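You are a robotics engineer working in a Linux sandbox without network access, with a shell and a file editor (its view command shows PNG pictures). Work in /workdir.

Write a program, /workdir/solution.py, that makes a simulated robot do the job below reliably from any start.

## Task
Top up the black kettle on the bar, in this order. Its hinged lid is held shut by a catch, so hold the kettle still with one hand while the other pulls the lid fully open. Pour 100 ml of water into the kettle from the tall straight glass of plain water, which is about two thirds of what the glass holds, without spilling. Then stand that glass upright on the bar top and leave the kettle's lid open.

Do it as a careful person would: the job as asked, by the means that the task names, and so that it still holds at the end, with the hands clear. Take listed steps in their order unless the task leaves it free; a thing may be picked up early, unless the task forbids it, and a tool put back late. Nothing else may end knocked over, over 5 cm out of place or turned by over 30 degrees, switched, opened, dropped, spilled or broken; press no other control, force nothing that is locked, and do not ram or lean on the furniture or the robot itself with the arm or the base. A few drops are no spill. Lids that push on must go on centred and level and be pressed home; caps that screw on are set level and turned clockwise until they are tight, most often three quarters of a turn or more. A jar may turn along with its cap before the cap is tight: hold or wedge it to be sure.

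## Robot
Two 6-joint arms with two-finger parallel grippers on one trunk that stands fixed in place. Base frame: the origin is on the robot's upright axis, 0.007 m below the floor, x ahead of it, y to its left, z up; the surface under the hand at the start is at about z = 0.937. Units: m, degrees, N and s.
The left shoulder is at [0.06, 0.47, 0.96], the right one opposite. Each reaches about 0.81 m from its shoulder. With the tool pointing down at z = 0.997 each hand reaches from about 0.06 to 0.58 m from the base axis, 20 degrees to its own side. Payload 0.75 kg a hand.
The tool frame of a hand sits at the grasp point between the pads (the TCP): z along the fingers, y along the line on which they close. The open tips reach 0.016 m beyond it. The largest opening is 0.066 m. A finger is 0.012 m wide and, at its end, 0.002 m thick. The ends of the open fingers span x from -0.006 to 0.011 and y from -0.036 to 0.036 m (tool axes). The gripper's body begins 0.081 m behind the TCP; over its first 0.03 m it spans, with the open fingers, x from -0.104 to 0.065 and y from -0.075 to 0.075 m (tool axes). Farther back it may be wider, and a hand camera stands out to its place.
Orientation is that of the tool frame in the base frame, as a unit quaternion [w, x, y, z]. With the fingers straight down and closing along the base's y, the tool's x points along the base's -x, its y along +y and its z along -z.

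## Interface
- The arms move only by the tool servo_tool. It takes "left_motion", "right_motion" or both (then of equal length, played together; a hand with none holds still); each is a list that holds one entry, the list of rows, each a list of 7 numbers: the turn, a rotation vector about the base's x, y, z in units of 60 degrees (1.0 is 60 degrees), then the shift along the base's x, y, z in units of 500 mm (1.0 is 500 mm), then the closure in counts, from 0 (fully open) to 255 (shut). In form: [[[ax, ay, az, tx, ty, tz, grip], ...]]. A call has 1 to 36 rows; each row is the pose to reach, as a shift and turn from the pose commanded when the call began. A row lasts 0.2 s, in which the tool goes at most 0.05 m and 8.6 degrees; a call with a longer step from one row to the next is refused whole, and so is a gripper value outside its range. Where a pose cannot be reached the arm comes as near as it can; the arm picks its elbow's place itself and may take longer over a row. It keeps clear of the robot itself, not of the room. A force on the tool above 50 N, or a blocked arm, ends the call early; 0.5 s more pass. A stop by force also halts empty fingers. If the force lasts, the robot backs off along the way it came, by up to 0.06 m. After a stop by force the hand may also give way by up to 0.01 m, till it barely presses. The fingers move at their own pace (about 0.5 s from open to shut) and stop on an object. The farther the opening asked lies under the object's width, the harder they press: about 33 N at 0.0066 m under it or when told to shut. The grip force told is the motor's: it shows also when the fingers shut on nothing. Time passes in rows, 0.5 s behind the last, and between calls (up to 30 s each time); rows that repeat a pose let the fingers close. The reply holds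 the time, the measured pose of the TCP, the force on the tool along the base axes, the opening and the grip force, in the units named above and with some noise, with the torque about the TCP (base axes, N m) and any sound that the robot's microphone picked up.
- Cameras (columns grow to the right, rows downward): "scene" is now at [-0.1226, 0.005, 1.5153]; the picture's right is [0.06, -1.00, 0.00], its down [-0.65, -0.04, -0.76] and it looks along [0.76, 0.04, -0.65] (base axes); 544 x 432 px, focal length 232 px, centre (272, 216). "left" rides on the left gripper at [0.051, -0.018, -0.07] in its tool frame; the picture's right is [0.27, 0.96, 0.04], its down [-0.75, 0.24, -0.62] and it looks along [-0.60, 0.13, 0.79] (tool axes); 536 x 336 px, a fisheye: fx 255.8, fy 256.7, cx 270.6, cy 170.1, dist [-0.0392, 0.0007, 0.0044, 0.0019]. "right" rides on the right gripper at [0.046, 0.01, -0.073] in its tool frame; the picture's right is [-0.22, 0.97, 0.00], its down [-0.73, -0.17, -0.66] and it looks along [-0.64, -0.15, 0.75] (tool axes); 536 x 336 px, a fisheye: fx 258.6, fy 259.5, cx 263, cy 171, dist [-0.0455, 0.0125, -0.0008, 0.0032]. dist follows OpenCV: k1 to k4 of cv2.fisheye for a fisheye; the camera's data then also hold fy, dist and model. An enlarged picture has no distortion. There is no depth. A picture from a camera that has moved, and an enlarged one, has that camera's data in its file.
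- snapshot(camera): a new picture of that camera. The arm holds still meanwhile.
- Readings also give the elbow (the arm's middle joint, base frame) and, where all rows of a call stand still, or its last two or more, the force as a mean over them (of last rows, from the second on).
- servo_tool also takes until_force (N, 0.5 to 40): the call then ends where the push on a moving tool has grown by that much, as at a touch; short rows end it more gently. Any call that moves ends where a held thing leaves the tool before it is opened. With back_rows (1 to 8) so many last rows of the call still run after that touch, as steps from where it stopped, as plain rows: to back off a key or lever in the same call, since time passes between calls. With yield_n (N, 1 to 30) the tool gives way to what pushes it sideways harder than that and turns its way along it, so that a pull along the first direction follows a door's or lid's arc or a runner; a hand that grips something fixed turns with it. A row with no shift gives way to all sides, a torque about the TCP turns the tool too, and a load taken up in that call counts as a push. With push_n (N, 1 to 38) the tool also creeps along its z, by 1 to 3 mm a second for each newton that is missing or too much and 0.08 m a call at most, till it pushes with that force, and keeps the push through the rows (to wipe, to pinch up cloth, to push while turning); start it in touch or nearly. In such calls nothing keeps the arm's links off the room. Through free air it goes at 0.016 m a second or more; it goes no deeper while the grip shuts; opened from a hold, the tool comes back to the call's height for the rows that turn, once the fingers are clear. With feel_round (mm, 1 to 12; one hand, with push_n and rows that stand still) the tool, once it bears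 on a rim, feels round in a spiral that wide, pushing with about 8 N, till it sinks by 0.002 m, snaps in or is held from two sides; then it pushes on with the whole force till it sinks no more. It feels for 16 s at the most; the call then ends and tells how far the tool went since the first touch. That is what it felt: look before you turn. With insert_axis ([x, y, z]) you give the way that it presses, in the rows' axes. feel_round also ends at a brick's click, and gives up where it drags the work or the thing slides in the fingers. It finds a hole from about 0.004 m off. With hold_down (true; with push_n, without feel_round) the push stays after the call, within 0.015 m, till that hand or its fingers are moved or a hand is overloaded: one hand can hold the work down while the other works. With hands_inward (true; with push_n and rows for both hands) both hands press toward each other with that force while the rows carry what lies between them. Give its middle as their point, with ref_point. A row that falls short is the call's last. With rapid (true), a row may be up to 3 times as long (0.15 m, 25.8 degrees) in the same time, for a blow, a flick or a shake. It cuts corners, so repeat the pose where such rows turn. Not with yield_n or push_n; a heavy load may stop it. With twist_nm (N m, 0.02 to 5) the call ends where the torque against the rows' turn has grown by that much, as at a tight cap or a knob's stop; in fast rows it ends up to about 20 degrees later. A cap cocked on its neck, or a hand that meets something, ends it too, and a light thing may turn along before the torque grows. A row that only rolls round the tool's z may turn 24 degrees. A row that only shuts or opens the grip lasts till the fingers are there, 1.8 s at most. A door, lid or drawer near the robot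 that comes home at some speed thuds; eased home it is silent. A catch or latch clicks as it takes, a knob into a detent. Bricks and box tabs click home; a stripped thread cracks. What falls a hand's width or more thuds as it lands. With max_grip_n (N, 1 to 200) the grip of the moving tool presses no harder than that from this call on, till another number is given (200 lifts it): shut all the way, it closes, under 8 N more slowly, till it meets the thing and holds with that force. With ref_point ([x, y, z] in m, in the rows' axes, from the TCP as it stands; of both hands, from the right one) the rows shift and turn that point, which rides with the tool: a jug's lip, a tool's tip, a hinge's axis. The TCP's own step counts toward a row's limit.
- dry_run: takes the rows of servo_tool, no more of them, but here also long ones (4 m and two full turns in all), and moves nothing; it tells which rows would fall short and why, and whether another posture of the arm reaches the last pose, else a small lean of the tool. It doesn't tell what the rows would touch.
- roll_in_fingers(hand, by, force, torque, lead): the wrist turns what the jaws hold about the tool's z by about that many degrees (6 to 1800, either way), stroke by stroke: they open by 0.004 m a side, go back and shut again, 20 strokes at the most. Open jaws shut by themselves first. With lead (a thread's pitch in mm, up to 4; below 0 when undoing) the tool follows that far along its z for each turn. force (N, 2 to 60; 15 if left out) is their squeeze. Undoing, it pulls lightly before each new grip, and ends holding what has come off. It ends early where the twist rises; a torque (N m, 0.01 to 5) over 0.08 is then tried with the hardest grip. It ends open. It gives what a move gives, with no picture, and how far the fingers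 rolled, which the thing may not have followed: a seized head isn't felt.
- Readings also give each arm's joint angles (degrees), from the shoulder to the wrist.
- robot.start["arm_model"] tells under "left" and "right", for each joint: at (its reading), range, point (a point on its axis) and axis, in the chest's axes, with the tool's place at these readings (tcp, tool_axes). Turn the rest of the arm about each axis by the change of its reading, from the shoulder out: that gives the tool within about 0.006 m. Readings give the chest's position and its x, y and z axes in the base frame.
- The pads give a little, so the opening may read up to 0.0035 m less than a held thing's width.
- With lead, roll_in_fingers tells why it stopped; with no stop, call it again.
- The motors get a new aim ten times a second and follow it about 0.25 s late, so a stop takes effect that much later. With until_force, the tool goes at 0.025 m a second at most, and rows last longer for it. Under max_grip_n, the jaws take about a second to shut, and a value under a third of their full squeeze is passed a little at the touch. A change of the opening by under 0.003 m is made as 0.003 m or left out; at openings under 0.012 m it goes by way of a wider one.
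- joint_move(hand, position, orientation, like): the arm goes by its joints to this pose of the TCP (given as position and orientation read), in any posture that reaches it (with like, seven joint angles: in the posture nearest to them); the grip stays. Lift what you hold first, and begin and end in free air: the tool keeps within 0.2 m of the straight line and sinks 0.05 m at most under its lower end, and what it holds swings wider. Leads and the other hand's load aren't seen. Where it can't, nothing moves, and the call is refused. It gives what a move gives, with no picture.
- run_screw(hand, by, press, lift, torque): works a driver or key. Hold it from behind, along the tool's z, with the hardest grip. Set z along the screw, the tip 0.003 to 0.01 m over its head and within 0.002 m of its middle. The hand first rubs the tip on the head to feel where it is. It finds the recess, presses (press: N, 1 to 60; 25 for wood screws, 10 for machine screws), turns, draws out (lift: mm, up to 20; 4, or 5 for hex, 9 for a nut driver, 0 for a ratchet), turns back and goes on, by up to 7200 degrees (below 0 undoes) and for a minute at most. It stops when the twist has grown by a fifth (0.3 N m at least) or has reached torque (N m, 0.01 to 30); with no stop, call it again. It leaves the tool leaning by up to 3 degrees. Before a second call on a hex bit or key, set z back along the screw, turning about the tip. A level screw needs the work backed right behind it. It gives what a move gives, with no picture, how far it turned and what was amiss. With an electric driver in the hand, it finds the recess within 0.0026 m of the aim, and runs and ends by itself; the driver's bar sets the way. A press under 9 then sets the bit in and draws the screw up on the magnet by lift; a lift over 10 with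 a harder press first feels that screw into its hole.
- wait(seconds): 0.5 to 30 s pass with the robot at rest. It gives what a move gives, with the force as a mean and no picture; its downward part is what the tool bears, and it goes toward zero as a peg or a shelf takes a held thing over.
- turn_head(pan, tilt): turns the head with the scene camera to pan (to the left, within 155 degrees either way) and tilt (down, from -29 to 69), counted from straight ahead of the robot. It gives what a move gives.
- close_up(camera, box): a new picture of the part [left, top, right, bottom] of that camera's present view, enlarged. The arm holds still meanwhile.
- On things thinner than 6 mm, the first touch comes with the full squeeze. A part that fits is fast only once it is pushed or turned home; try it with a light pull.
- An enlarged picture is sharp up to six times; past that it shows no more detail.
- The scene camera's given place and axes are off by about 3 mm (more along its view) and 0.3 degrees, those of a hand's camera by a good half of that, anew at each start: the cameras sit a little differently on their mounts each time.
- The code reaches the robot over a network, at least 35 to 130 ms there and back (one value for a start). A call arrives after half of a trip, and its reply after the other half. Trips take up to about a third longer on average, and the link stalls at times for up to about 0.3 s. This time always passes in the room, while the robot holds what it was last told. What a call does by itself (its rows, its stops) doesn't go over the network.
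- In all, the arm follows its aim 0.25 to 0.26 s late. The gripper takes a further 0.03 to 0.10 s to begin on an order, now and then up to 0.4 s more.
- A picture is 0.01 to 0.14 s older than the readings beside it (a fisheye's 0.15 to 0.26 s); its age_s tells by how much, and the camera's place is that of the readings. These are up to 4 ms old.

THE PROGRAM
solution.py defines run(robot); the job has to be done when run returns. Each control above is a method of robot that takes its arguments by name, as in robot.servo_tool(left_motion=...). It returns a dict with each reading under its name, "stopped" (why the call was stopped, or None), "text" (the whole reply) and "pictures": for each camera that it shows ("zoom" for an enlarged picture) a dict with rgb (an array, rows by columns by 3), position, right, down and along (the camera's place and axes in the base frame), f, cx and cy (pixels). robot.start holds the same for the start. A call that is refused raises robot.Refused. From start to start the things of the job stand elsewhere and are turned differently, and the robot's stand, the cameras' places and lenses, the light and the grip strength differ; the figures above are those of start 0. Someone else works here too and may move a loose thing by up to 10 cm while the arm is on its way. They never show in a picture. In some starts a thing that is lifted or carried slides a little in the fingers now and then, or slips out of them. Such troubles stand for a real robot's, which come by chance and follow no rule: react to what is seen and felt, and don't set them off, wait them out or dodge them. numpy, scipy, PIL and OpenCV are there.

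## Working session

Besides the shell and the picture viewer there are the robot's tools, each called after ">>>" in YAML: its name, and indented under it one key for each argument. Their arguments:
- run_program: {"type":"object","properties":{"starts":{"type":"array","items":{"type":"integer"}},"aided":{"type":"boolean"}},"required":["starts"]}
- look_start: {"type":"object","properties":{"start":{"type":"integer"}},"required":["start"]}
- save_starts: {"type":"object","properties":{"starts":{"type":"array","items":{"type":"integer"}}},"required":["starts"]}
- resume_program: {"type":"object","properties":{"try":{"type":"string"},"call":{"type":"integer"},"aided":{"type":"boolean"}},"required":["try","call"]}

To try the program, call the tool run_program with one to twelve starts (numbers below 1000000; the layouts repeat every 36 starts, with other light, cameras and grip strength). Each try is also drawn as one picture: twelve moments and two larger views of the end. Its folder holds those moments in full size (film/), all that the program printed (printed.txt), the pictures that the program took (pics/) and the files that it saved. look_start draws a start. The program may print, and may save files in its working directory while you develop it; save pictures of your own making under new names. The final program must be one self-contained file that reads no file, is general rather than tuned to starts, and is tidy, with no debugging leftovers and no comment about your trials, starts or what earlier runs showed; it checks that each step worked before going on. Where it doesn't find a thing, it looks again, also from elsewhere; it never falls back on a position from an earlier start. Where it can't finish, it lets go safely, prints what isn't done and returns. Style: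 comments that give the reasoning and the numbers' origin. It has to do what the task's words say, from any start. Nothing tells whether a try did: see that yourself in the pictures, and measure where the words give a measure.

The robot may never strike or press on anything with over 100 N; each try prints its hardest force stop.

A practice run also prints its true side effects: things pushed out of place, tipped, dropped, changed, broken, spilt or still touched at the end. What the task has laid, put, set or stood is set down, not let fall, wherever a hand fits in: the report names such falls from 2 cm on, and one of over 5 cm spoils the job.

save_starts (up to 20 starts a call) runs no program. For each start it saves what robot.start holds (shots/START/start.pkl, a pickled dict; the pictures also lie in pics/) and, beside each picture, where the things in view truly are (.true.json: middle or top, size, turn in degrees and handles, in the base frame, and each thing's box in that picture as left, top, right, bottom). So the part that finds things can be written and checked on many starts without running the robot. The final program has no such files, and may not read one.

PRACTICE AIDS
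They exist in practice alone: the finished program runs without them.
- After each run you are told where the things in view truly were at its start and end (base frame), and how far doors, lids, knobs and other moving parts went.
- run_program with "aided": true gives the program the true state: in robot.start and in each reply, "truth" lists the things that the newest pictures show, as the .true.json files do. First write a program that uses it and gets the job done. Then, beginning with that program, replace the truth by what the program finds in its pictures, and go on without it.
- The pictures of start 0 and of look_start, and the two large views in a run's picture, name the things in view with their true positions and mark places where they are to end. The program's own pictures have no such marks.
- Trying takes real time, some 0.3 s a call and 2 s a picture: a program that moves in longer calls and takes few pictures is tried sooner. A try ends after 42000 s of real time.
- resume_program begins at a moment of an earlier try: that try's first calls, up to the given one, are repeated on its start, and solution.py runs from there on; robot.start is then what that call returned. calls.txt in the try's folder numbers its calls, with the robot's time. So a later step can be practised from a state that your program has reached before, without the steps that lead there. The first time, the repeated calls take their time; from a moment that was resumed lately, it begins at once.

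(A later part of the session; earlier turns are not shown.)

```bash
cd /workdir && cat src/60_room.py src/70_plans.py
```

```text
# ---------------------------------------------------------------- the room, and ways through it
BAR_HALF = np.array([0.3725, 0.605])  # half the bar top's depth and width


class Room:
    """What is known to stand where. The bar's frame lies in the middle of its top."""

    def __init__(self):
        self.bar = self.kettle = self.kettle_home = self.glass = None
        self.lid, self.level = 0.0, USUAL_LEVEL
        self.carried = False  # while the glass is, self.glass tells where it stood

    def to_fixtures(self, points):
        """The distance to the bar top and to the zones where the bar's other things are kept."""
        x, y, z = np.moveaxis(carry(inverse(self.bar), points), -1, 0)
        glasses = z - 0.16  # till it is found, the water glass may stand anywhere
        if self.glass is not None:  # the others stand at the back, and not close to it
            glasses = np.maximum(to_corner(0.08 - x, glasses),
                                 0.085 - norm((points - place(self.glass))[..., :2]))
        flasks = np.maximum(to_corner(0.02 - x, y + 0.32), z - 0.25)
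        return np.min([z, glasses, flasks, 0.25 - x, to_corner(0.13 - x, 0.45 - y),
                       to_corner(-0.13 - x, y + 0.56)], 0)

    def distance(self, points, without=None):
        """The distance to the nearest obstacle, leaving out the thing that is named."""
        distance = self.to_fixtures(points)
        if without != "kettle" and self.kettle is not None:
            p = carry(inverse(self.kettle), points)
            distance = np.min([distance, to_kettle(p, self.lid), to_switch(p)], 0)
        if without != "glass" and self.glass is not None and not self.carried:
            distance = np.minimum(distance, to_glass(carry(inverse(self.glass), points)))
        return distance

    def clearance(self, balls, without=None):
        return (self.distance(balls[0], without) - balls[1]).min(-1)

    def astray(self, kettles):
        """How far these poses are from the kettle's home; 1 is the task's 5 cm or 30 degrees."""
        change, spots = inverse(self.kettle_home) @ kettles, [(0, 0, 0), (0.031, 0, 0)]  # axis, middle
        return np.maximum(norm(carry(change, spots) - spots).max(-1) / 0.05,
                          np.abs(bearing(change[..., :3, 0])) / (30 * DEG))

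    def but(self, **changes):
        other = Room()
        vars(other).update(vars(self), **changes)
        return other


def apart(moving, still):
    """The least distance between two sets of balls."""
    return (norm(moving[0][..., None, :] - still[0]) - still[1] - moving[1][:, None]).min((-1, -2))


def glass_balls(T):
    """Balls that cover the glass at pose T: a row along it, and its two edges."""
    edges = lathe(np.array([(0.027, 0.003), (0.029, GLASS_HEIGHT - 0.003)]), 12).reshape(-1, 3)
    row = np.linspace(0.02, GLASS_HEIGHT - 0.02, 8)[:, None] * Z
    return carry(T, np.r_[row, edges]), np.r_[np.full(8, 0.032), np.full(len(edges), 0.004)]


def joint_line(a, b):
    """Joint angles from a (left out) to b. The wrist goes through straight on its own."""
    if a[4] * b[4] < 0:
        flip = np.tile(a + (b - a) * a[4] / (a[4] - b[4]), (3, 1))
        flip[:, 4] = np.sign([a[4], 0, b[4]]) * 12 * DEG
        return np.r_[joint_line(a, flip[0]), flip[1:], joint_line(flip[2], b)]
    return np.linspace(a, b, 2 + int(sweep(b - a) / 0.02))[1:]


def sweep(change):
    """About how far a change of joint angles moves the hand: each joint's lever (m)."""
    return norm(change * [0.6, 0.6, 0.45, 0.15, 0.2, 0.1])


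def chain_to(node, previous):
    """The nodes on the way to this one, from dijkstra's table of predecessors."""
    return chain_to(previous[node], previous) + [node] if node >= 0 else []


def route(arm, goal, clearance):
    """Joint angles on a free way to the goal: the shortest over a web of random poses.

    It keeps 3.5 cm clear, which covers a hand that is off by 6 degrees; near its ends it is
    content with what there is.
    """
    ends, rng, count = np.array([arm.q, goal]), np.random.default_rng(0), 240
    tools, at_ends = tool_pose(arm.side, ends), clearance(ends)
    at_ends[1] = max(at_ends[1], 0.004)

    def free(q):
        wanted = np.minimum(0.035, (at_ends - 0.004 + 0.1 * sweep(q[:, None] - ends)).min(1))
        return clearance(q) > wanted

    poses = turn(Z, rng.normal(0, 0.6, count)) @ tools[rng.integers(2, size=count)]
    poses[:, :3, 3] = (rng.dirichlet([0.5, 0.5], count) @ place(tools)
                       + rng.normal([-0.03, 0, 0.08], 0.08, (count, 3)))
    nodes = np.r_[arm.angles(poses[::2], np.sign(ends[0, 4])), arm.angles(poses[1::2], np.sign(goal[4]))]
    nodes = nodes[leeway(nodes) > 4 * DEG]
    nodes = np.r_[ends, nodes[free(nodes)]]
    lengths, legs = sweep(nodes[:, None] - nodes) + 0.05, {}
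    for _ in range(1500):
        chain = chain_to(1, dijkstra(lengths, indices=0, return_predecessors=True)[1])
        if len(chain) < 2:
            break
        for a, b in zip(chain, chain[1:]):
            if (a, b) not in legs:
                legs[a, b] = joint_line(nodes[a], nodes[b])
                if not free(legs[a, b]).all():
                    lengths[a, b] = np.inf
                    break
        else:
            return np.concatenate([legs[pair] for pair in zip(chain, chain[1:])])
    raise Trouble(f"the {arm.side} arm has no free way")


# ---------------------------------------------------------------- grasps and plans
# The shoulders stand 0.94 m apart, so the kettle is near the end of one arm's reach and no
# single grasp suits every turn of it. Each step has a family of grasps with a cost each, and
# takes the best one that an arm can carry through.
STAND_OFF = 0.13  # from here the hand's camera sees the whole thing
AJAR = 0.046  # the opening for handle and knob: 12 mm to spare on either side
OVERPULL = FULLY_OPEN + 6 * DEG  # the soft arm trails by 2 to 4 degrees; 12 more tip the kettle
OFF_KNOB = shift(-0.02, 0, -0.03), shift(-0.03, 0, -0.08)  # backward, and away from the lid
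PIVOT = shift(-0.04)  # pushed sideways at its handle, the kettle turns about this point
LIFT = shift(z=0.05)
LEAST_TILT, MOST_TILT = 20 * DEG, 86 * DEG  # of the glass, beside the kettle
Way = namedtuple("Way", "merit arm bend index poses q")


def aimed(at, heading, pitch):
    """The tool at a point, fingers closing level; the pads' middle is 2 mm off the TCP."""
    return pose(at=at) @ turn(Z, heading * DEG) @ turn(Y, (90 + pitch) * DEG) @ shift(-0.002)


def coming_in(grasps, near, dip=0.0):
    """Four poses for each grasp: for a first look, for a near look, half way in, and the grasp."""
    return grasps[:, None] @ shift([dip, 0, 0, 0], 0, [-STAND_OFF, -near, -near / 2, 0])


def fitting_kettle(entries, costs):
    """Those grasps at which the open hand stays 4 mm off the kettle and 12 mm over the bar."""
    balls = hand_balls(AJAR)
    p = carry(entries, balls[:, :3])
    spare = (np.min([to_kettle(p), to_switch(p), p[..., 2] - 0.008], 0) - balls[:, 3]).min((1, 2))
    return entries[spare > 0.004], (costs + 50 * np.maximum(0, 0.009 - spare))[spare > 0.004]


def handle_grasps():
    """Best is the upright bar, from behind and deep in the fingers, where they are wide. The
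    top bar, taken from the side, is a poorer hold, but nearer when the handle points away."""
    height, heading, pitch, depth = grid([0.095, 0.125], np.arange(80, 281, 10),
                                         [0, 12, 24, 36], [0.004, 0.02])
    upright = aimed(np.c_[0.132 - 0.064 * height, 0 * height, height], heading, pitch) @ shift(z=depth)
    costs = 0.25 * ((heading - 180) / 90) ** 2 + np.abs(pitch - 12) / 150 + 0.25 * (depth < 0.01)
    heading, pitch, flip = grid(np.r_[80:131:10, 230:281:10], [0, 12, 24, 36], [1, -1])
    along = aimed(np.zeros(3), heading, pitch)[:, :3, 2]
    closing = unit(np.cross(X, along)) * flip[:, None]
    top = pose(np.stack([np.cross(closing, along), closing, along], -1), (0.091, 0, 0.18))
    return fitting_kettle(coming_in(np.r_[upright, top @ shift(-0.002)], 0.07),
                          np.r_[costs, np.full(len(top), 0.9)])


def knob_grasps():
    """From the side, so that the hand can roll over with the lid. The hand's camera looks
    upward, so the first look is taken from 5 cm lower, where it sees the kettle's body."""
    heading, pitch = grid(np.arange(0, 360, 10), [16, 22, 30, 40, 55])
    return fitting_kettle(coming_in(aimed(KNOB, heading, pitch) @ shift(z=-0.002), 0.055, 0.05),
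                          np.abs(pitch - 22) / 100)


HANDLE_GRASPS, KNOB_GRASPS = handle_grasps(), knob_grasps()


def ways(room, thing, arms, poses, costs, least=-np.inf, count=1):
    """The best rows of tool poses, given in a thing's frame, that an arm can go through without
    a jump and 12 mm clear of all else."""
    postures, tools = [(arm, bend) for arm in arms for bend in (1, -1)], getattr(room, thing) @ poses
    q = np.array([arm.angles(tools, bend) for arm, bend in postures])
    spare = leeway(q).min(-1)
    merit = np.minimum(spare / (16 * DEG), 1) - costs
    good = (spare > 6 * DEG) & (merit > least) & np.all(np.abs(np.diff(q, axis=2)) < 50 * DEG, (2, 3))
    ranking, hand, found = np.argwhere(good)[np.argsort(-merit[good])], hand_balls(WIDE), []
    for batch in np.split(ranking, [4, 16, 64]):
        if len(batch) and len(found) < count:
            balls = carry(tools[batch[:, 1]], hand[:, :3]), hand[:, 3]
            found += [Way(merit[k, i], *postures[k], i, poses[i], q[k, i])
                      for k, i in batch[room.clearance(balls, thing).min(1) > 0.012]]
    return found[:count]


def lookout(room, arm):
    """A tool pose high over the bar's side, from which the hand's camera sees behind the kettle."""
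    way = (carry(room.bar, [-0.1, 0.05, 0]) - SHOULDER[arm.side]) * [1, 1, 0]
    at = SHOULDER[arm.side] + unit(way) * np.clip(norm(way) - 0.33, 0.25, 0.42)
    return aimed([*at[:2], room.bar[2, 3] + 0.25], bearing(way) / DEG, 62)


def plan_opening(room, arms, merit):
    """The ways of the hand that holds the handle and of the one that swings the knob over."""
    entries, costs = KNOB_GRASPS
    swing = lid_pose(np.linspace(0, OVERPULL, 7)[1:]) @ entries[:, -1:]
    knobs = np.concatenate([entries, swing, swing[:, -1:] @ OFF_KNOB], 1)
    pairs = []
    for holder, opener in (arms, arms[::-1]):
        pulls = ways(room, "kettle", [opener], knobs, costs, merit, 20)
        holds = pulls and ways(room, "kettle", [holder], *HANDLE_GRASPS, merit, 30)
        pairs += [(hold, pull) for hold in holds for pull in pulls]
    for hold, pull in sorted(pairs, key=lambda pair: -pair[0].merit - pair[1].merit):
        holding = arm_balls(hold.arm.side, hold.q[-1], 2 * HANDLE_RADIUS)
        if apart(arm_balls(pull.arm.side, pull.q, AJAR), holding).min() > 0.02:
            return hold, pull
    return None


def glass_ways(room, arm, load):
    """The best way, if any, to take the glass so that it sits at `load` in the tool, or to set
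    it down from there. Room beside the kettle is worth a turn away from the glass's x."""
    headings = np.arange(-180, 180, 5)
    entries = coming_in(turn(Z, headings * DEG) @ inverse(load), 0.08)
    poses, hand = np.concatenate([entries, LIFT @ entries[:, -1:]], 1), hand_balls(WIDE)
    centres = carry(inverse(room.kettle) @ room.glass @ poses, hand[:, :3])
    spare = (to_kettle(centres, room.lid) - hand[:, 3]).min((1, 2))
    return ways(room, "glass", [arm], poses, np.abs(headings) / 500 + 10 * np.maximum(0, 0.04 - spare))


def tipped(heading, spin, gap, tilt):
    """The pouring glass in the kettle's frame. It swings round the near rim, `gap` away from it,
    with its lip 55 mm farther on: at the tilts that pour, just short of the kettle's middle."""
    return (turn(Z, heading) @ shift(-RIM_RADIUS, 0, RIM_HEIGHT) @ turn(Y, tilt)
            @ shift(-gap - glass_radius(GLASS_HEIGHT), 0, 0.055 - GLASS_HEIGHT) @ turn(Z, spin))


def pour_styles(load):
    """The ways of tipping a glass that sits at `load` in the tool, such that hand and glass
    miss the open kettle: their tool poses, their costs and their numbers for tipped()."""
    heading, across, gap = grid(np.arange(0, 360, 10) * DEG, np.r_[-80:-39:10, 40:81:10] * DEG,
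                                [0.022, 0.032, 0.042])
    styles, hand = np.c_[heading, across - bearing(load[2, :3]), gap], hand_balls(GLASS_GAP)
    poses = tipped(*styles.T[..., None], np.linspace(LEAST_TILT, MOST_TILT, 5)) @ inverse(load)
    spare = np.min([(to_kettle(carry(poses, centres), FULLY_OPEN) - radii).min((1, 2))
                    for centres, radii in ((hand[:, :3], hand[:, 3]), glass_balls(load))], 0)
    costs = 8 * (gap - gap.min()) + 50 * np.maximum(0, 0.02 - spare)
    return poses[spare > 0.01], costs[spare > 0.01], styles[spare > 0.01]


# The glass is taken near its centre of mass and deep in the fingers, where they are wide, so
# that it cannot swing. Lower down, the hand's camera would meet the bar.
GRIP_HEIGHT = 0.068
LOADS = inverse(aimed(GRIP_HEIGHT * Z, 0, np.array([18, 26, 14, 36])) @ shift(z=0.022))
POURS = [pour_styles(load)[:2] for load in LOADS]


def plan_filling(room, arms, merit):
    """A way to take the glass such that it can also be poured."""
    for load, pours in zip(LOADS, POURS):
        for arm in arms:
            if ways(room.but(carried=True), "kettle", [arm], *pours, merit):
                for way in glass_ways(room, arm, load):
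                    return way
    return None


def slide_path(room, goal):
    """Poses of the kettle from where it stands to the goal, its pivot going straight."""
    A, B = room.kettle @ PIVOT, goal @ PIVOT
    count = 1 + int(max(norm(place(B) - place(A)) / 0.04, norm(rotvec(B @ inverse(A))) / (14 * DEG)))
    return np.r_[[A], glide(A, B, count)] @ inverse(PIVOT)


def has_room(room, kettles):
    """Whether kettles at these poses stand 3.5 cm from the bar's edge and the other things, or
    about as far as the kettle does now or did at home."""
    def spare(poses):
        spots = carry(poses, [(0, 0, 0.145), (0.12, 0, 0.145), (0.05, -0.09, 0.145)])
        edge = BAR_HALF - np.abs(carry(inverse(room.bar), place(poses))[..., :2]) - 0.08
        return np.concatenate([room.distance(spots, "kettle") - [0.08, 0.02, 0.025], edge], -1)
    known = spare(np.array([room.kettle, room.kettle_home])).min(0)
    return np.all(spare(kettles) > np.minimum(0.035, known - 0.008), -1)


def leading_ways(room, arms, grasps, path):
    """The best way, if any, to grasp the kettle, lead it along a path and let go of it."""
    moves, (entries, costs) = inverse(room.kettle) @ path, grasps
    poses = np.concatenate([entries, moves[1:] @ entries[:, -1:], moves[-1] @ entries[:, 2:0:-1]], 1)
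    return ways(room, "kettle", arms, poses, costs)


def plan_spin(room, arms):
    """The way to turn the shut kettle on the spot by its knob, till its handle is in reach."""
    for angle in np.array([45, -45, 60, -60, 80, -80]) * DEG:
        path = room.kettle @ turn(Z, np.linspace(0, angle, 7))
        if ways(room.but(kettle=path[-1]), "kettle", arms, *HANDLE_GRASPS, 0.4) and has_room(room, path).all():
            path[1:, 2, 3] -= 0.003  # bearing down a little keeps the lid in its catch
            for way in leading_ways(room, arms, KNOB_GRASPS, path):
                return way
    return None


def kettle_web(room, arms):
    """Poses that the kettle may take, its present one and its home first, and the cost of
    sliding it between neighbours: the way, again what of it goes sideways, and 0.1 m a radian,
    all the dearer the poorer the best hold on the handle is there."""
    steps = np.arange(-20, 21) * 0.03
    ahead, aside, angle = grid(steps, steps, np.arange(-180, 180, 15) * DEG)
    lattice = room.kettle_home @ PIVOT @ shift(ahead, aside) @ turn(Z, angle) @ inverse(PIVOT)
    nodes = np.r_[[room.kettle, room.kettle_home], lattice]
    reach = np.max([norm((place(nodes) - at)[:, :2]) for at in SHOULDER.values()], 0)
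    nodes = nodes[has_room(room, nodes) & (reach < max(0.73, *reach[:2]) + 0.03)]
    sample = [part[::3] for part in HANDLE_GRASPS]
    holds = (ways(room.but(kettle=node), "kettle", arms, *sample) for node in nodes)
    toll = np.array([2 - hold[0].merit if hold else np.inf for hold in holds])

    pivots = nodes @ PIVOT
    a, b = KDTree(np.c_[place(pivots), 0.115 * nodes[:, :2, 0]]).query_pairs(0.055, output_type="ndarray").T
    change = inverse(pivots[a]) @ pivots[b]
    angle = bearing(change[:, :3, 0])
    skid = place(turn(Z, -angle / 2) @ change)[:, 1]
    costs = (0.001 + norm(place(change)) + np.abs(skid) + 0.1 * np.abs(angle)) * np.maximum(toll[a], toll[b])
    return nodes, csr_matrix((costs, (a, b)), (len(nodes),) * 2)


def plan_move(room, arms, suits):
    """The first slide toward the pose for the kettle that suits and is cheapest to get to and
    home from. Where the handle is out of reach at home, a pose close to it has to do."""
    nodes, web = kettle_web(room, arms)
    near = np.flatnonzero(room.astray(nodes) < 0.85)
    back = (dijkstra(web, False, near) + 0.5 * room.astray(nodes[near])[:, None]).min(0)
    there, previous = dijkstra(web, False, 0, True)
    costs = 0.8 * there + back
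    for goal in np.argsort(costs)[:np.isfinite(costs).sum()]:
        if goal and suits(room.but(kettle=nodes[goal])):
            options = []  # how far one hold gets, weighed against how good a hold it is
            for stop in chain_to(goal, previous)[1:]:
                path, gain = slide_path(room, nodes[stop]), there[stop] / there[goal] + 0.5 * (stop == goal)
                if has_room(room, path).all():
                    options += [(gain * np.exp(1.5 * way.merit), stop, way)
                                for way in leading_ways(room, arms, HANDLE_GRASPS, path)]
            if options:
                return max(options)[2]
    return None
```

```bash
cd /workdir && cat src/90_job.py
```

```text
# ---------------------------------------------------------------- the job
WANTED, NEAR_ENOUGH = 100, 6  # ml
ML_PER_M = 2700  # the glass's inner section, of radius 29.3 mm
DRY_TILT = 55 * DEG  # nothing runs out yet
BACK = (shift(z=-0.1),)


def tilt_for(level):
    """The tilt that leaves this level in the glass: 76 degrees for 50 mm, and 3.4 mm a degree."""
    return (76 + (0.0504 - level) / 0.0034) * DEG


class Job:
    """Looks at the bar, does the next step that is due, clears the hands, and looks again. So
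    each step is checked by the next look, and what went wrong is due once more."""

    def __init__(self, robot):
        self.robot, self.room, readings = robot, Room(), dict(robot.start)
        self.arms = [Arm(robot, readings, side) for side in SHOULDER]
        self.eyes = Eyes(robot, self.room, self.arms)
        self.engaged = []  # for each hand at a thing: its arm, its opening and its steps back
        self.levels = []  # of the water, as read in the hand
        self.kettle_handled = False  # since it was last surveyed

    @property
    def poured(self):
        return ML_PER_M * (self.levels[0] - self.levels[-1]) if self.levels else 0.0

    def work(self):
        troubles = 0
        for _ in range(30):
            try:
                if self.room.bar is None:
                    self.eyes.find_bar()
                self.clear_hands()
                self.survey()
                if troubles >= 8 or not self.advance():
                    break
            except (Trouble, self.robot.Refused) as trouble:
                print(f"Trouble: {trouble}")
                troubles += 1
                if troubles > 10:
                    break
        self.report()

    def advance(self):
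        """Do the next step; returns False where none is left."""
        room, arms = self.room, self.arms
        if room.lid < FULLY_OPEN:
            plan = plan_opening(room, arms, 0.45)
            if plan:
                self.open_lid(*plan)
            elif ways(room, "kettle", arms, *HANDLE_GRASPS):
                self.lead(plan_move(room, arms, lambda there: plan_opening(there, arms, 0.7)), BACK)
            else:
                self.lead(plan_spin(room, arms), OFF_KNOB)
        elif self.poured < WANTED - NEAR_ENOUGH:
            way = plan_filling(room, arms, 0.35)
            if way:
                self.fill(way)
            else:
                self.lead(plan_move(room, arms, lambda there: plan_filling(there, arms, 0.65)), BACK)
        else:
            astray = room.astray(room.kettle)
            way = astray > 0.55 and plan_move(
                room, arms, lambda there: room.astray(there.kettle) < min(0.85, astray - 0.15))
            if not way:
                return False
            self.lead(way, BACK)
        return True

    def report(self):
        room = self.room
        undone = [text for text, done in (
            ("the lid is not open", room.lid == FULLY_OPEN),
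            (f"{self.poured:.0f} ml are poured, not {WANTED}", abs(self.poured - WANTED) < 15),
            ("the glass is not seen to stand on the bar", room.glass is not None and not room.carried),
            ("the kettle is not in its place", room.kettle is not None and room.astray(room.kettle) < 1),
        ) if not done]
        print(f"Not done: {'; '.join(undone)}." if undone else f"Done: about {self.poured:.0f} ml poured.")

    def survey(self):
        room, before = self.room, self.room.kettle
        self.locate("kettle")
        if before is None:
            room.kettle_home = room.kettle
        elif not self.kettle_handled and norm(place(room.kettle) - place(before)) > 0.015:
            room.kettle_home = room.kettle @ inverse(before) @ room.kettle_home  # someone moved it
        self.kettle_handled = False
        self.locate("glass")

    def locate(self, thing):
        """Look where the thing was, then all over the bar, then from either side with the hands."""
        room, eyes, last = self.room, self.eyes, getattr(self.room, thing)
        if last is not None and (eyes.share_shown(eyes.scene, thing, last) <= 0.6 and thing == "glass"
                                 or eyes.shows_at(thing, last)):
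            return
        if thing == "glass":
            room.glass = None
        if eyes.search(thing):
            return
        for arm in self.arms:
            self.travel(arm, arm.angles(lookout(room, arm)))
            found = eyes.search_from(arm, thing)
            self.travel(arm, arm.rest)
            if found:
                return
        raise Trouble(f"the {thing} is not to be seen")

    def travel(self, arm, goal):
        """Go to these joint angles past all things, with a held glass no more than 35 degrees over."""
        other, = (other for other in self.arms if other is not arm)
        still = other.balls(other.q)

        def clearance(q):
            balls = arm.balls(q)
            spare = np.minimum(self.room.clearance(balls), apart(balls, still))
            if arm.load is None:
                return spare
            return np.where((tool_pose(arm.side, q) @ arm.load)[:, 2, 2] > np.cos(35 * DEG), spare, -1)

        if not arm.aim_known:
            arm.jump(arm.aim)
        arm.follow(route(arm, goal, clearance), 1.0 if arm.load is None else 0.5)

    def take(self, way, thing, steps_back):
        """Come in with two looks on the way, and shut the fingers on the thing."""
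        arm, (opening, width) = way.arm, (WIDE, GLASS_GAP) if thing == "glass" else (AJAR, 0.019)

        def aimed_poses():
            if not self.eyes.aim_at(arm, thing):
                if thing == "glass":
                    self.room.glass = None
                raise Trouble(f"the {arm.side} hand does not see the {thing} where it was")
            return getattr(self.room, thing) @ way.poses

        self.travel(arm, way.q[0])
        self.eyes.check_kettle()
        arm.glide_to(aimed_poses()[1])
        self.engaged.append((arm, opening, steps_back))
        _, near, _, grasp = aimed_poses()[:4]
        self.kettle_handled |= thing == "kettle"
        arm.grip(opening)
        arm.settle(near @ shift(z=0.01))
        arm.glide_to(grasp, 0.3)
        arm.settle(grasp)
        arm.grip(0)
        if abs(arm.gap - width) > 0.008:
            raise Trouble(f"the {arm.side} fingers shut to {1000 * arm.gap:.0f} mm at the {thing}")

    def clear_hands(self):
        """Set down what is carried, let go, the hand that came last first, and draw back."""
        while self.engaged:
            arm, opening, steps_back = self.engaged[-1]
            if arm.load is not None:
                self.set_down(arm)
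            self.engaged.pop()
            arm.grip(opening)
            for T in arm.tool @ steps_back:
                arm.glide_to(T, 0.3)
        for arm in self.arms:
            if arm.closure:
                arm.grip(WIDE)
            if sweep(arm.q - arm.rest) > 0.04:
                self.travel(arm, arm.rest)

    def lead(self, way, steps_back):
        """Slide the kettle over the bar along a way."""
        if not way:
            raise Trouble("there is no way to bring the kettle within the hands' reach")
        self.take(way, "kettle", steps_back)
        tools = self.room.kettle @ way.poses[3:-2]
        way.arm.glide_through(tools, 0.3)
        way.arm.settle(tools[-1])

    def open_lid(self, hold, pull):
        self.take(hold, "kettle", BACK)
        self.take(pull, "kettle", OFF_KNOB)
        pull.arm.glide_through(self.room.kettle @ lid_pose(np.linspace(0, OVERPULL, 40)) @ pull.poses[3], 0.3)

    def fill(self, way):
        room, arm = self.room, way.arm
        self.take(way, "glass", BACK)
        heading = turn(Z, bearing(way.poses[3][:3, 2]))
        arm.load, room.glass, room.carried = inverse(way.poses[3]) @ heading, room.glass @ heading, True
        arm.glide_to(LIFT @ arm.tool, 0.3)
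        self.eyes.gauge(arm)
        poses, costs, styles = pour_styles(arm.load)
        for pour in ways(room, "kettle", [arm], poses, costs):
            self.travel(arm, pour.q[0])
            return self.pour(arm, styles[pour.index])
        raise Trouble("the glass cannot be tipped over the kettle as it sits in the hand")

    def pour(self, arm, style):
        """Pour about half, read the level, and pour the rest at the tilt that this has taught."""
        def tip(start, end, step):
            tilts = np.linspace(start, end, 2 + int(abs(end - start) / step))
            tools = self.room.kettle @ tipped(*style, tilts) @ inverse(arm.load)
            arm.follow(arm.angles(tools), 0.5)
            arm.settle(tools[-1], 0.004)

        self.levels.append(self.eyes.gauge(arm))
        extra = 0.0
        for aim in (55, WANTED, WANTED, WANTED):
            if self.poured < aim - NEAR_ENOUGH:
                self.eyes.check_kettle()
                tilt = min(tilt_for(self.levels[0] - aim / ML_PER_M) + extra, MOST_TILT)
                tip(LEAST_TILT, DRY_TILT, 3 * DEG)
                self.eyes.gauge(arm)
                tip(DRY_TILT, tilt, 1 * DEG)
                arm.wait(4)  # till the stream has dried up
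                tip(tilt, LEAST_TILT, 3 * DEG)
                arm.wait(1.5)  # till the water is still
                self.levels.append(self.eyes.gauge(arm))
                self.room.level, extra = self.levels[-1], tilt - tilt_for(self.levels[-1])

    def set_down(self, arm):
        """Stand the glass where it stood, or else as near to that as there is room."""
        room = self.room
        if arm.gap > GLASS_GAP / 2:
            x, y = grid(*[np.arange(-4, 5) * 0.03] * 2)
            spots = (room.but(glass=spot) for spot in room.glass @ shift(x, y)[np.argsort(np.hypot(x, y))])
            for there in spots:
                found = glass_ways(there, arm, arm.load)
                if found and room.clearance(glass_balls(LIFT @ there.glass)) > 0.012:
                    break
            else:
                raise Trouble("there is no room to stand the glass")
            self.travel(arm, found[0].q[-1])
            self.eyes.gauge(arm)
            room.glass = there.glass @ turn(Z, bearing(found[0].poses[3][:3, 2]))
            tool = room.glass @ inverse(arm.load)
            arm.glide_to(shift(z=0.012) @ tool, 0.2)
            arm.settle(shift(z=0.01) @ tool)
            arm.glide_to(shift(z=-0.005) @ tool, 0.08, rest=2)  # the soft arm takes up the excess
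        arm.load, room.carried = None, False


def run(robot):
    Job(robot).work()
```

```bash
cd /workdir && cat src/20_vision.py src/30_kettle.py src/40_glass.py
```

```text
# ---------------------------------------------------------------- fitting outlines to pictures
# A black kettle on black stone and a clear glass give no colours to go by, but their shapes
# are known. An outline is an array of rows (point, outward normal, kind), and a thing is
# found by moving its outline till it lies on the picture's edges.
STEP, PALE, GLINT, LINE = range(4)  # any edge, paler inside, a bright line, any thin line
Fit = namedtuple("Fit", "pose mark support")


def outline_rows(points, normals, kind):
    points, normals = np.broadcast_arrays(points, normals)
    return np.c_[points, normals, np.full(len(points), kind)]


def curve_outline(points, eye, kind):
    return outline_rows(points, unit(np.cross(np.gradient(points, axis=0), eye - points)), kind)


def ring_outline(points, eye, kind, near, outward=1):
    """The part of a ring round z whose cosine to the eye lies in `near`; outward 1 is up."""
    rows = curve_outline(points, eye, kind)
    rows[:, 3:6] *= outward * np.copysign(1, rows[:, 5:6])
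    cosine = unit(points[:, :2]) @ unit(eye[:2])
    return rows[(cosine >= near[0]) & (cosine <= near[1])]


def moved(T, outline):
    return np.c_[carry(T, outline[:, :3]), outline[:, 3:6] @ T[:3, :3].T, outline[:, 6]]


def rounded(corners, count):
    """Evenly spaced points on a polygon whose corners are cut three times (Chaikin)."""
    p = np.array(corners, float)
    for _ in range(3):
        cuts = np.stack([0.75 * p[:-1] + 0.25 * p[1:], 0.25 * p[:-1] + 0.75 * p[1:]], 1)
        p = np.r_[p[:1], cuts.reshape(-1, p.shape[1]), p[-1:]]
    run = np.r_[0, np.cumsum(norm(np.diff(p, axis=0)))]
    at = np.linspace(0, run[-1], count)
    return np.stack([np.interp(at, run, column) for column in p.T], -1)


def circle(count):
    angle = np.linspace(-np.pi, np.pi, count + 1)
    return np.stack([np.cos(angle), np.sin(angle), 0 * angle], -1)


def lathe(profile, count):
    """A grid of points on the surface made by turning rows (radius, height) round z."""
    return profile[:, None, :1] * circle(count) + profile[:, None, 1:] * Z


def with_normals(points):
    normals = np.cross(np.gradient(points, axis=1, edge_order=2), np.gradient(points, axis=0))
    return np.concatenate([points, unit(normals)], -1)


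def silhouette(surface, eye):
    """Where a surface grid turns away from the eye, as an outline."""
    facing = np.sum(surface[..., 3:] * (eye - surface[..., :3]), -1)
    found = []
    for s, f in ((surface, facing), (np.swapaxes(surface, 0, 1), facing.T)):
        cross = f[:-1] * f[1:] < 0
        part = (f[:-1][cross] / (f[:-1][cross] - f[1:][cross]))[:, None]
        found.append(s[:-1][cross] * (1 - part) + s[1:][cross] * part)
    found = np.concatenate(found)
    return outline_rows(found[:, :3], unit(found[:, 3:]), STEP)


def in_sight(points, eye, distance, depth):
    """Whether each point's ray to the eye stays less than depth deep in a solid."""
    steps = np.r_[0.004:0.03:0.004, 0.03:0.4:0.012][:, None, None]
    steps = np.minimum(steps, norm(eye - points)[:, None])
    return distance(points + steps * unit(eye - points)).min(0) > -depth


class View:
    """One picture with its camera. `unhidden` tells which points nothing else covers."""

    def __init__(self, picture, unhidden=None):
        self.picture, self.unhidden = picture, unhidden
        axes = np.stack([picture[k] for k in ("right", "down", "along")], 1)
        self.camera = pose(axes, picture["position"])
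        self.eye = place(self.camera)
        self.size = np.array(picture["rgb"].shape[1::-1])
        # On a log scale an edge is as strong in dim light as in bright; 25 tames the grain.
        self.tone = np.log(picture["rgb"].astype(np.float32) + 25)
        self.blurs = {}

    def pixels(self, points):
        p, pic = (points - self.eye) @ self.camera[:3, :3], self.picture
        if pic.get("model") == "fisheye":
            off = np.arctan2(norm(p[..., :2]), p[..., 2])
            off = off * np.polyval([*pic["dist"][::-1], 1], np.minimum(off, 1.3) ** 2)
            flat = unit(p[..., :2]) * off[..., None]
        else:
            flat = p[..., :2] / np.maximum(p[..., 2:], 1e-3)
        return flat * [pic["f"], pic.get("fy", pic["f"])] + [pic["cx"] - 0.5, pic["cy"] - 0.5]

    def shows(self, points):
        at = self.pixels(points)
        inside = np.all((at > 3) & (at < self.size - 4), -1)
        if self.picture.get("model") == "fisheye":  # its corners are black
            inside &= norm(at - self.size / 2) < 0.47 * self.size[0]
        return inside

    def project(self, outline, T):
        """The pixels of an outline at pose T, and its unit normals in the picture."""
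        at = self.pixels(carry(T, outline[:, :3]))
        return at, unit(self.pixels(carry(T, outline[:, :3] + 1e-4 * outline[:, 3:6])) - at)

    def visible(self, shape, T, spacing):
        """The part of a shape's outline that this picture shows, a point every few pixels."""
        outline = shape(carry(inverse(T), self.eye))
        outline = outline[self.shows(carry(T, outline[:, :3]))]
        cell = np.floor(self.pixels(carry(T, outline[:, :3])) / spacing) @ [4, 4096] + outline[:, 6]
        outline = outline[np.sort(np.unique(cell, return_index=True)[1])]
        if self.unhidden and len(outline):
            outline = outline[self.unhidden(carry(T, outline[:, :3]), self.eye)]
        return outline

    def sample(self, at, blur):
        if blur not in self.blurs:
            self.blurs[blur] = cv2.GaussianBlur(self.tone, (0, 0), blur)
        flat = np.ascontiguousarray(at.reshape(-1, at.shape[-2], 2), np.float32)
        tones = cv2.remap(self.blurs[blur], flat, None, cv2.INTER_LINEAR, None, cv2.BORDER_REPLICATE)
        return tones.reshape(at.shape[:-1] + (3,))

    def evidence(self, at, normal, kind, scale):
        """How well (0 to 1) the picture shows each point's kind of edge, at `scale` pixels."""
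        tangent = normal[..., ::-1] * [1, -1]

        def strip(offset):  # a mean along the edge keeps it and evens out the stone's specks
            middle = at + offset * scale * normal
            return sum(self.sample(middle + k * scale * tangent, 0.7 * scale) for k in (-2, 0, 2)) / 3

        inner, middle, outer = strip(-1.4), strip(0), strip(1.4)
        step = norm(inner - outer) / np.sqrt(3)
        ridge = (middle - (inner + outer) / 2).mean(-1)
        # Where the tone also changes along the outline, the edge belongs to something else.
        clutter = norm(self.sample(at + 1.4 * scale * tangent, 0.7 * scale)
                       - self.sample(at - 1.4 * scale * tangent, 0.7 * scale)) / np.sqrt(3)
        strength = np.choose(kind.astype(int), [step, (inner - outer).mean(-1), 1.5 * ridge,
                                                np.maximum(2.5 * np.abs(ridge), step)])
        strength = np.maximum(strength, 0) ** 2
        return strength / (strength + 0.06 ** 2 + (1.5 * clutter) ** 2), np.sqrt(strength)

    def match(self, outline, T, scale):
        """The mean evidence for an outline at each of the poses T."""
        at, normal = self.project(outline, T)
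        inside = np.all((at > 0) & (at < self.size - 1), -1)
        return (self.evidence(at, normal, outline[:, 6], scale)[0] * inside).mean(-1)


def refine(view, shape, guess, freedom, state, scales):
    """Pull an outline onto the edges near it; returns the new state.

    The pose is guess @ twist(state @ freedom): each row of `freedom` is a motion of one
    standard deviation, so what the picture cannot tell stays near the guess. Each point
    weighs all edges along its normal, with a window that narrows from pass to pass.
    """
    def posed(s):
        return guess @ twist(s @ freedom)

    for scale in scales:
        outline = view.visible(shape, posed(state), 2 + 1.5 * scale)
        if len(outline) < 12:
            break
        at, normal = view.project(outline, posed(state))
        nudged = view.project(outline, posed(state + 0.01 * np.eye(len(state))))[0]
        slope = np.sum((nudged - at) * normal, -1).T / 0.01
        offsets = np.arange(-5, 5.1, 0.5)[:, None] * scale
        likely, strength = view.evidence(at + offsets[..., None] * normal, normal, outline[:, 6], scale)
        crest = strength / np.maximum(ndimage.maximum_filter1d(strength, 7, axis=0), 1e-6)
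        likely = likely * crest ** 6
        change = np.zeros(len(state))
        for window in np.array([2.5, 2, 1.5, 1.2, 1, 0.8, 0.8, 0.8]) * scale:
            weight = likely * np.exp(-0.5 * ((offsets - slope @ change) / window) ** 2)
            weight /= (weight.sum(0) + 0.25) * (2.5 * window) ** 2
            change = np.linalg.solve((slope.T * weight.sum(0)) @ slope + np.eye(len(state)),
                                     slope.T @ (weight * offsets).sum(0) - state)
        state = state + change
    return state


def judged(view, shape, T, scale=1.0):
    """A pose with its mean evidence, and the sum beyond the 0.25 that bare stone gives."""
    outline = view.visible(shape, T, 3.5)
    mark = float(view.match(outline, T, scale)) if len(outline) >= 30 else 0.0
    return Fit(T, mark, (mark - 0.25) * len(outline))


def polish(view, shape, guess, freedom, state=0.0):
    state = refine(view, shape, guess, freedom, state + np.zeros(len(freedom)), (3, 2, 1.4, 1))
    return judged(view, shape, guess @ twist(state @ freedom))


def fit(view, shape, guess, freedom, tries=900):
    """The best Fit near the guess: random poses, bred from coarse to fine, then polished."""
    rng, outline = np.random.default_rng(0), view.visible(shape, guess, 9)
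    if len(outline) < 12:
        return Fit(guess, 0.0, 0.0)
    states = 1.25 * rng.normal(size=(tries, len(freedom)))
    for scale, spread in ((4, 0.4), (2.5, 0.2), (1.8, 0)):
        marks = view.match(outline, guess @ twist(states @ freedom), scale)
        best = states[np.argsort(-marks)[:tries // 20]]
        states = np.r_[best, rng.normal(np.repeat(best, 11, axis=0), spread)]
    return max((polish(view, shape, guess, freedom, state) for state in (0.0, *best[[0, 3, 9]])),
               key=lambda found: found.support)


def freedoms(shifts, turns, about=np.zeros(3)):
    """Rows for fit(): shifts (m) along and turns (degrees) round the shape's axes at a point."""
    spins = np.diag(np.broadcast_to(turns, 3)) * DEG
    rows = np.r_[np.c_[np.diag(np.broadcast_to(shifts, 3)), np.zeros((3, 3))],
                 np.c_[np.cross(about, spins), spins]]
    return rows[rows.any(1)]


# ---------------------------------------------------------------- the kettle
# Its frame: the origin under the middle of its foot, x toward the handle, z up. The sizes (m)
# were fitted to enlarged pictures from all sides; the curves are given by their corners.
BODY = [(0.0743, 0), (0.0773, 0), (0.0773, 0.003), (0.0786, 0.0065), (0.0786, 0.0225),
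        (0.0692, 0.11), (0.061, 0.18), (0.0586, 0.192)]
LID = [(0.0571, 0.1963), (0.0591, 0.1963), (0.0591, 0.2014), (0.0551, 0.2039),
       (0.03, 0.2055), (0.001, 0.2091)]
KNOB_SIDE = [(0.0055, 0.208), (0.0055, 0.2185), (0.0055, 0.2195), (0.0118, 0.2195),
             (0.0118, 0.2267), (0.001, 0.2267)]
HANDLE = [(0.061, 0, 0.1777), (0.0928, 0, 0.1806), (0.1048, 0, 0.1806), (0.1223, 0, 0.1629),
          (0.1223, 0, 0.1509), (0.127, 0, 0.0778), (0.127, 0, 0.0658), (0.1162, 0, 0.047),
          (0.078, 0, 0.0372)]
HANDLE_RADIUS = 0.0111
RIM_RADIUS, RIM_HEIGHT = 0.0589, 0.1964
LID_FRONT = -0.0425  # the lid is cut off straight here, which leaves the spout open
HINGE = np.array([0.061, 0, 0.199])
KNOB = np.array([-0.0126, 0, 0.223])
FULLY_OPEN = 82 * DEG


def lid_pose(angle):
    return shift(*HINGE) @ turn(Y, angle) @ shift(*-HINGE)


def to_body(p):
    wall = norm(p[..., :2]) - np.interp(p[..., 2], [0.015, 0.11, 0.19], [0.0786, 0.0692, 0.059])
    spout = to_segment(p, (-0.045, 0, 0.16), (-0.066, 0, 0.186)) - 0.011
    return np.minimum(to_corner(wall, p[..., 2] - RIM_HEIGHT), spout)


def to_handle(p):
    bars = (HANDLE[0], HANDLE[2]), HANDLE[2:4], (HANDLE[3], HANDLE[6]), HANDLE[7:9]
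    return np.min([to_segment(p, a, b) for a, b in bars], 0) - HANDLE_RADIUS


def to_lid(p):
    off = norm(p[..., :2])
    return to_corner(np.maximum(off - RIM_RADIUS, LID_FRONT - p[..., 0]),
                     np.maximum(RIM_HEIGHT - p[..., 2], p[..., 2] - 0.209 + 0.1 * off))


def to_knob(p):
    return to_corner(norm((p - KNOB)[..., :2]) - 0.011, np.abs(p[..., 2] - KNOB[2]) - 0.003)


def to_switch(p):
    """The on-off tab sticks out at the foot, 60 degrees round from the handle: a wide berth."""
    return to_segment(p, (0.04, -0.07, 0.022), (0.056, -0.098, 0.022)) - 0.025


def to_kettle(p, lid=0.0):
    on_lid = carry(lid_pose(-lid), p)
    return np.min([to_body(p), to_handle(p), to_lid(on_lid), to_knob(on_lid)], 0)


def kettle_parts():
    around = circle(160)
    spout = around * 0.0207 * np.exp(-(wrap(bearing(around) - np.pi) / 0.293) ** 2)[:, None]
    body = lathe(rounded(BODY, 110), 160)
    body += spout * np.maximum(0, (body[..., 2:] - 0.151) / 0.043) ** 2
    core, section = rounded(HANDLE, 110), circle(20)
    across = np.cross(unit(np.gradient(core, axis=0)), Y)[:, None]
    handle = core[:, None] + HANDLE_RADIUS * (section[:, :1] * Y + section[:, 1:2] * across)
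    lid, knob = lathe(rounded(LID, 44), 160), lathe(rounded(KNOB_SIDE, 30), 40) + KNOB[0] * X
    rim = around * RIM_RADIUS + spout + RIM_HEIGHT * Z
    return [with_normals(surface) for surface in (body, handle, lid, knob)], rim


KETTLE_SURFACES, KETTLE_RIM = kettle_parts()


def kettle_bands(eye):
    """The near halves of the steel rim and of the edge between the body and its darker foot."""
    return np.r_[ring_outline(KETTLE_RIM, eye, GLINT, (0, 1)),
                 ring_outline(circle(160) * 0.0786 + 0.0175 * Z, eye, PALE, (0.25, 1), -1)]


def kettle_shape(lid):
    """The function that gives the kettle's outline from an eye, with the lid at this angle."""
    def shape(eye):
        lid_eye = carry(lid_pose(-lid), eye)
        body, handle = (silhouette(surface, eye) for surface in KETTLE_SURFACES[:2])
        dome, knob = (silhouette(surface, lid_eye) for surface in KETTLE_SURFACES[2:])
        front = np.linspace([LID_FRONT, -0.036, 0.2018], [LID_FRONT, 0.036, 0.2018], 40)
        top = np.r_[dome[dome[:, 0] > LID_FRONT], knob, curve_outline(front, lid_eye, STEP)]
        far_rim = ring_outline(KETTLE_RIM, eye, GLINT, (-1, 0))
        rows = np.r_[moved(lid_pose(lid), top), body, handle, kettle_bands(eye),
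                     far_rim[(far_rim[:, 0] < LID_FRONT) | (lid > 0.3)]]
        return rows[in_sight(rows[:, :3], eye, lambda p: to_kettle(p, lid), 0.0015)]
    return shape


def round_kettle_shape(eye):
    """What shows of the kettle however it is turned."""
    aside = turn(Z, bearing(eye))  # this puts the spout out of sight
    eye = carry(inverse(aside), eye)
    body = silhouette(KETTLE_SURFACES[0][::2, ::2], eye)
    return moved(aside, np.r_[body[body[:, 2] < 0.16], kettle_bands(eye)])


# ---------------------------------------------------------------- the glass
# Its frame: the origin under the middle of its foot, z along its axis. Sizes (m) as fitted
# to enlarged pictures.
GLASS_HEIGHT, GLASS_FLOOR, GLASS_WALL = 0.15, 0.015, 0.0018
GLASS_GAP = 0.055  # the fingertips' opening while it is held: they stand closer than their roots
USUAL_LEVEL = 0.0715  # 150 ml, of which the task's 100 ml are two thirds


def glass_radius(z):
    return np.interp(z, [0, GLASS_HEIGHT], [0.0297, 0.0315])


def to_glass(p):
    return to_corner(norm(p[..., :2]) - glass_radius(p[..., 2]),
                     np.abs(p[..., 2] - GLASS_HEIGHT / 2) - GLASS_HEIGHT / 2)


def glass_arc(eye, z, kind, near=(-1, 1), inset=0.0, outward=1, up=Z):
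    """The outline of a ring round the glass that is level to `up`."""
    ring = circle(150) * (glass_radius(z) - inset)
    return ring_outline(ring + (z - ring @ up / up[2])[:, None] * Z, eye, kind, near, outward)


def glass_sides(eye, low, high, kind):
    z = np.arange(low, high, 0.0012)[:, None]
    grazing = np.arccos(np.minimum(1, glass_radius(z[:, 0]) / norm(eye[:2])))
    outs = (turn(Z, bearing(eye) + side * grazing)[:, :3, 0] for side in (1, -1))
    return np.concatenate([outline_rows(out * glass_radius(z) + z * Z, out, kind) for out in outs])


def water_edge(eye):
    """Against the dark stone the water is a pale body; from low down it is seen against the wall."""
    return PALE if eye[2] > 0.2 else STEP


def level_shape(level, up=Z):
    """The function that gives the near and the far edge of the water's surface from an eye."""
    def shape(eye):
        return np.r_[glass_arc(eye, level, water_edge(eye), (0.4, 1), GLASS_WALL / 3, up=up),
                     glass_arc(eye, level, water_edge(eye), (-1, -0.3), 1.3 * GLASS_WALL, up=up)]
    return shape


def glass_shape(level):
    """The function that gives the standing glass's outline from an eye; the level may be None."""
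    def shape(eye):
        rows = np.r_[glass_arc(eye, GLASS_HEIGHT - 0.001, LINE, inset=GLASS_WALL / 2),
                     glass_arc(eye, GLASS_FLOOR, PALE, (0.2, 1), outward=-1),
                     glass_arc(eye, 0, STEP, (0.3, 1))]
        if level is None:
            return np.r_[rows, glass_sides(eye, GLASS_FLOOR, 0.146, LINE)]
        return np.r_[rows, level_shape(level)(eye), glass_sides(eye, level + 0.004, 0.146, LINE),
                     glass_sides(eye, GLASS_FLOOR, level - 0.002, water_edge(eye))]
    return shape


def held_glass_shape(eye):
    """The outline that the camera of the holding hand sees, from beside the glass's foot."""
    return np.r_[glass_arc(eye, GLASS_HEIGHT - 0.001, LINE, inset=GLASS_WALL / 2),
                 glass_sides(eye, 0.005, 0.146, LINE)]
```

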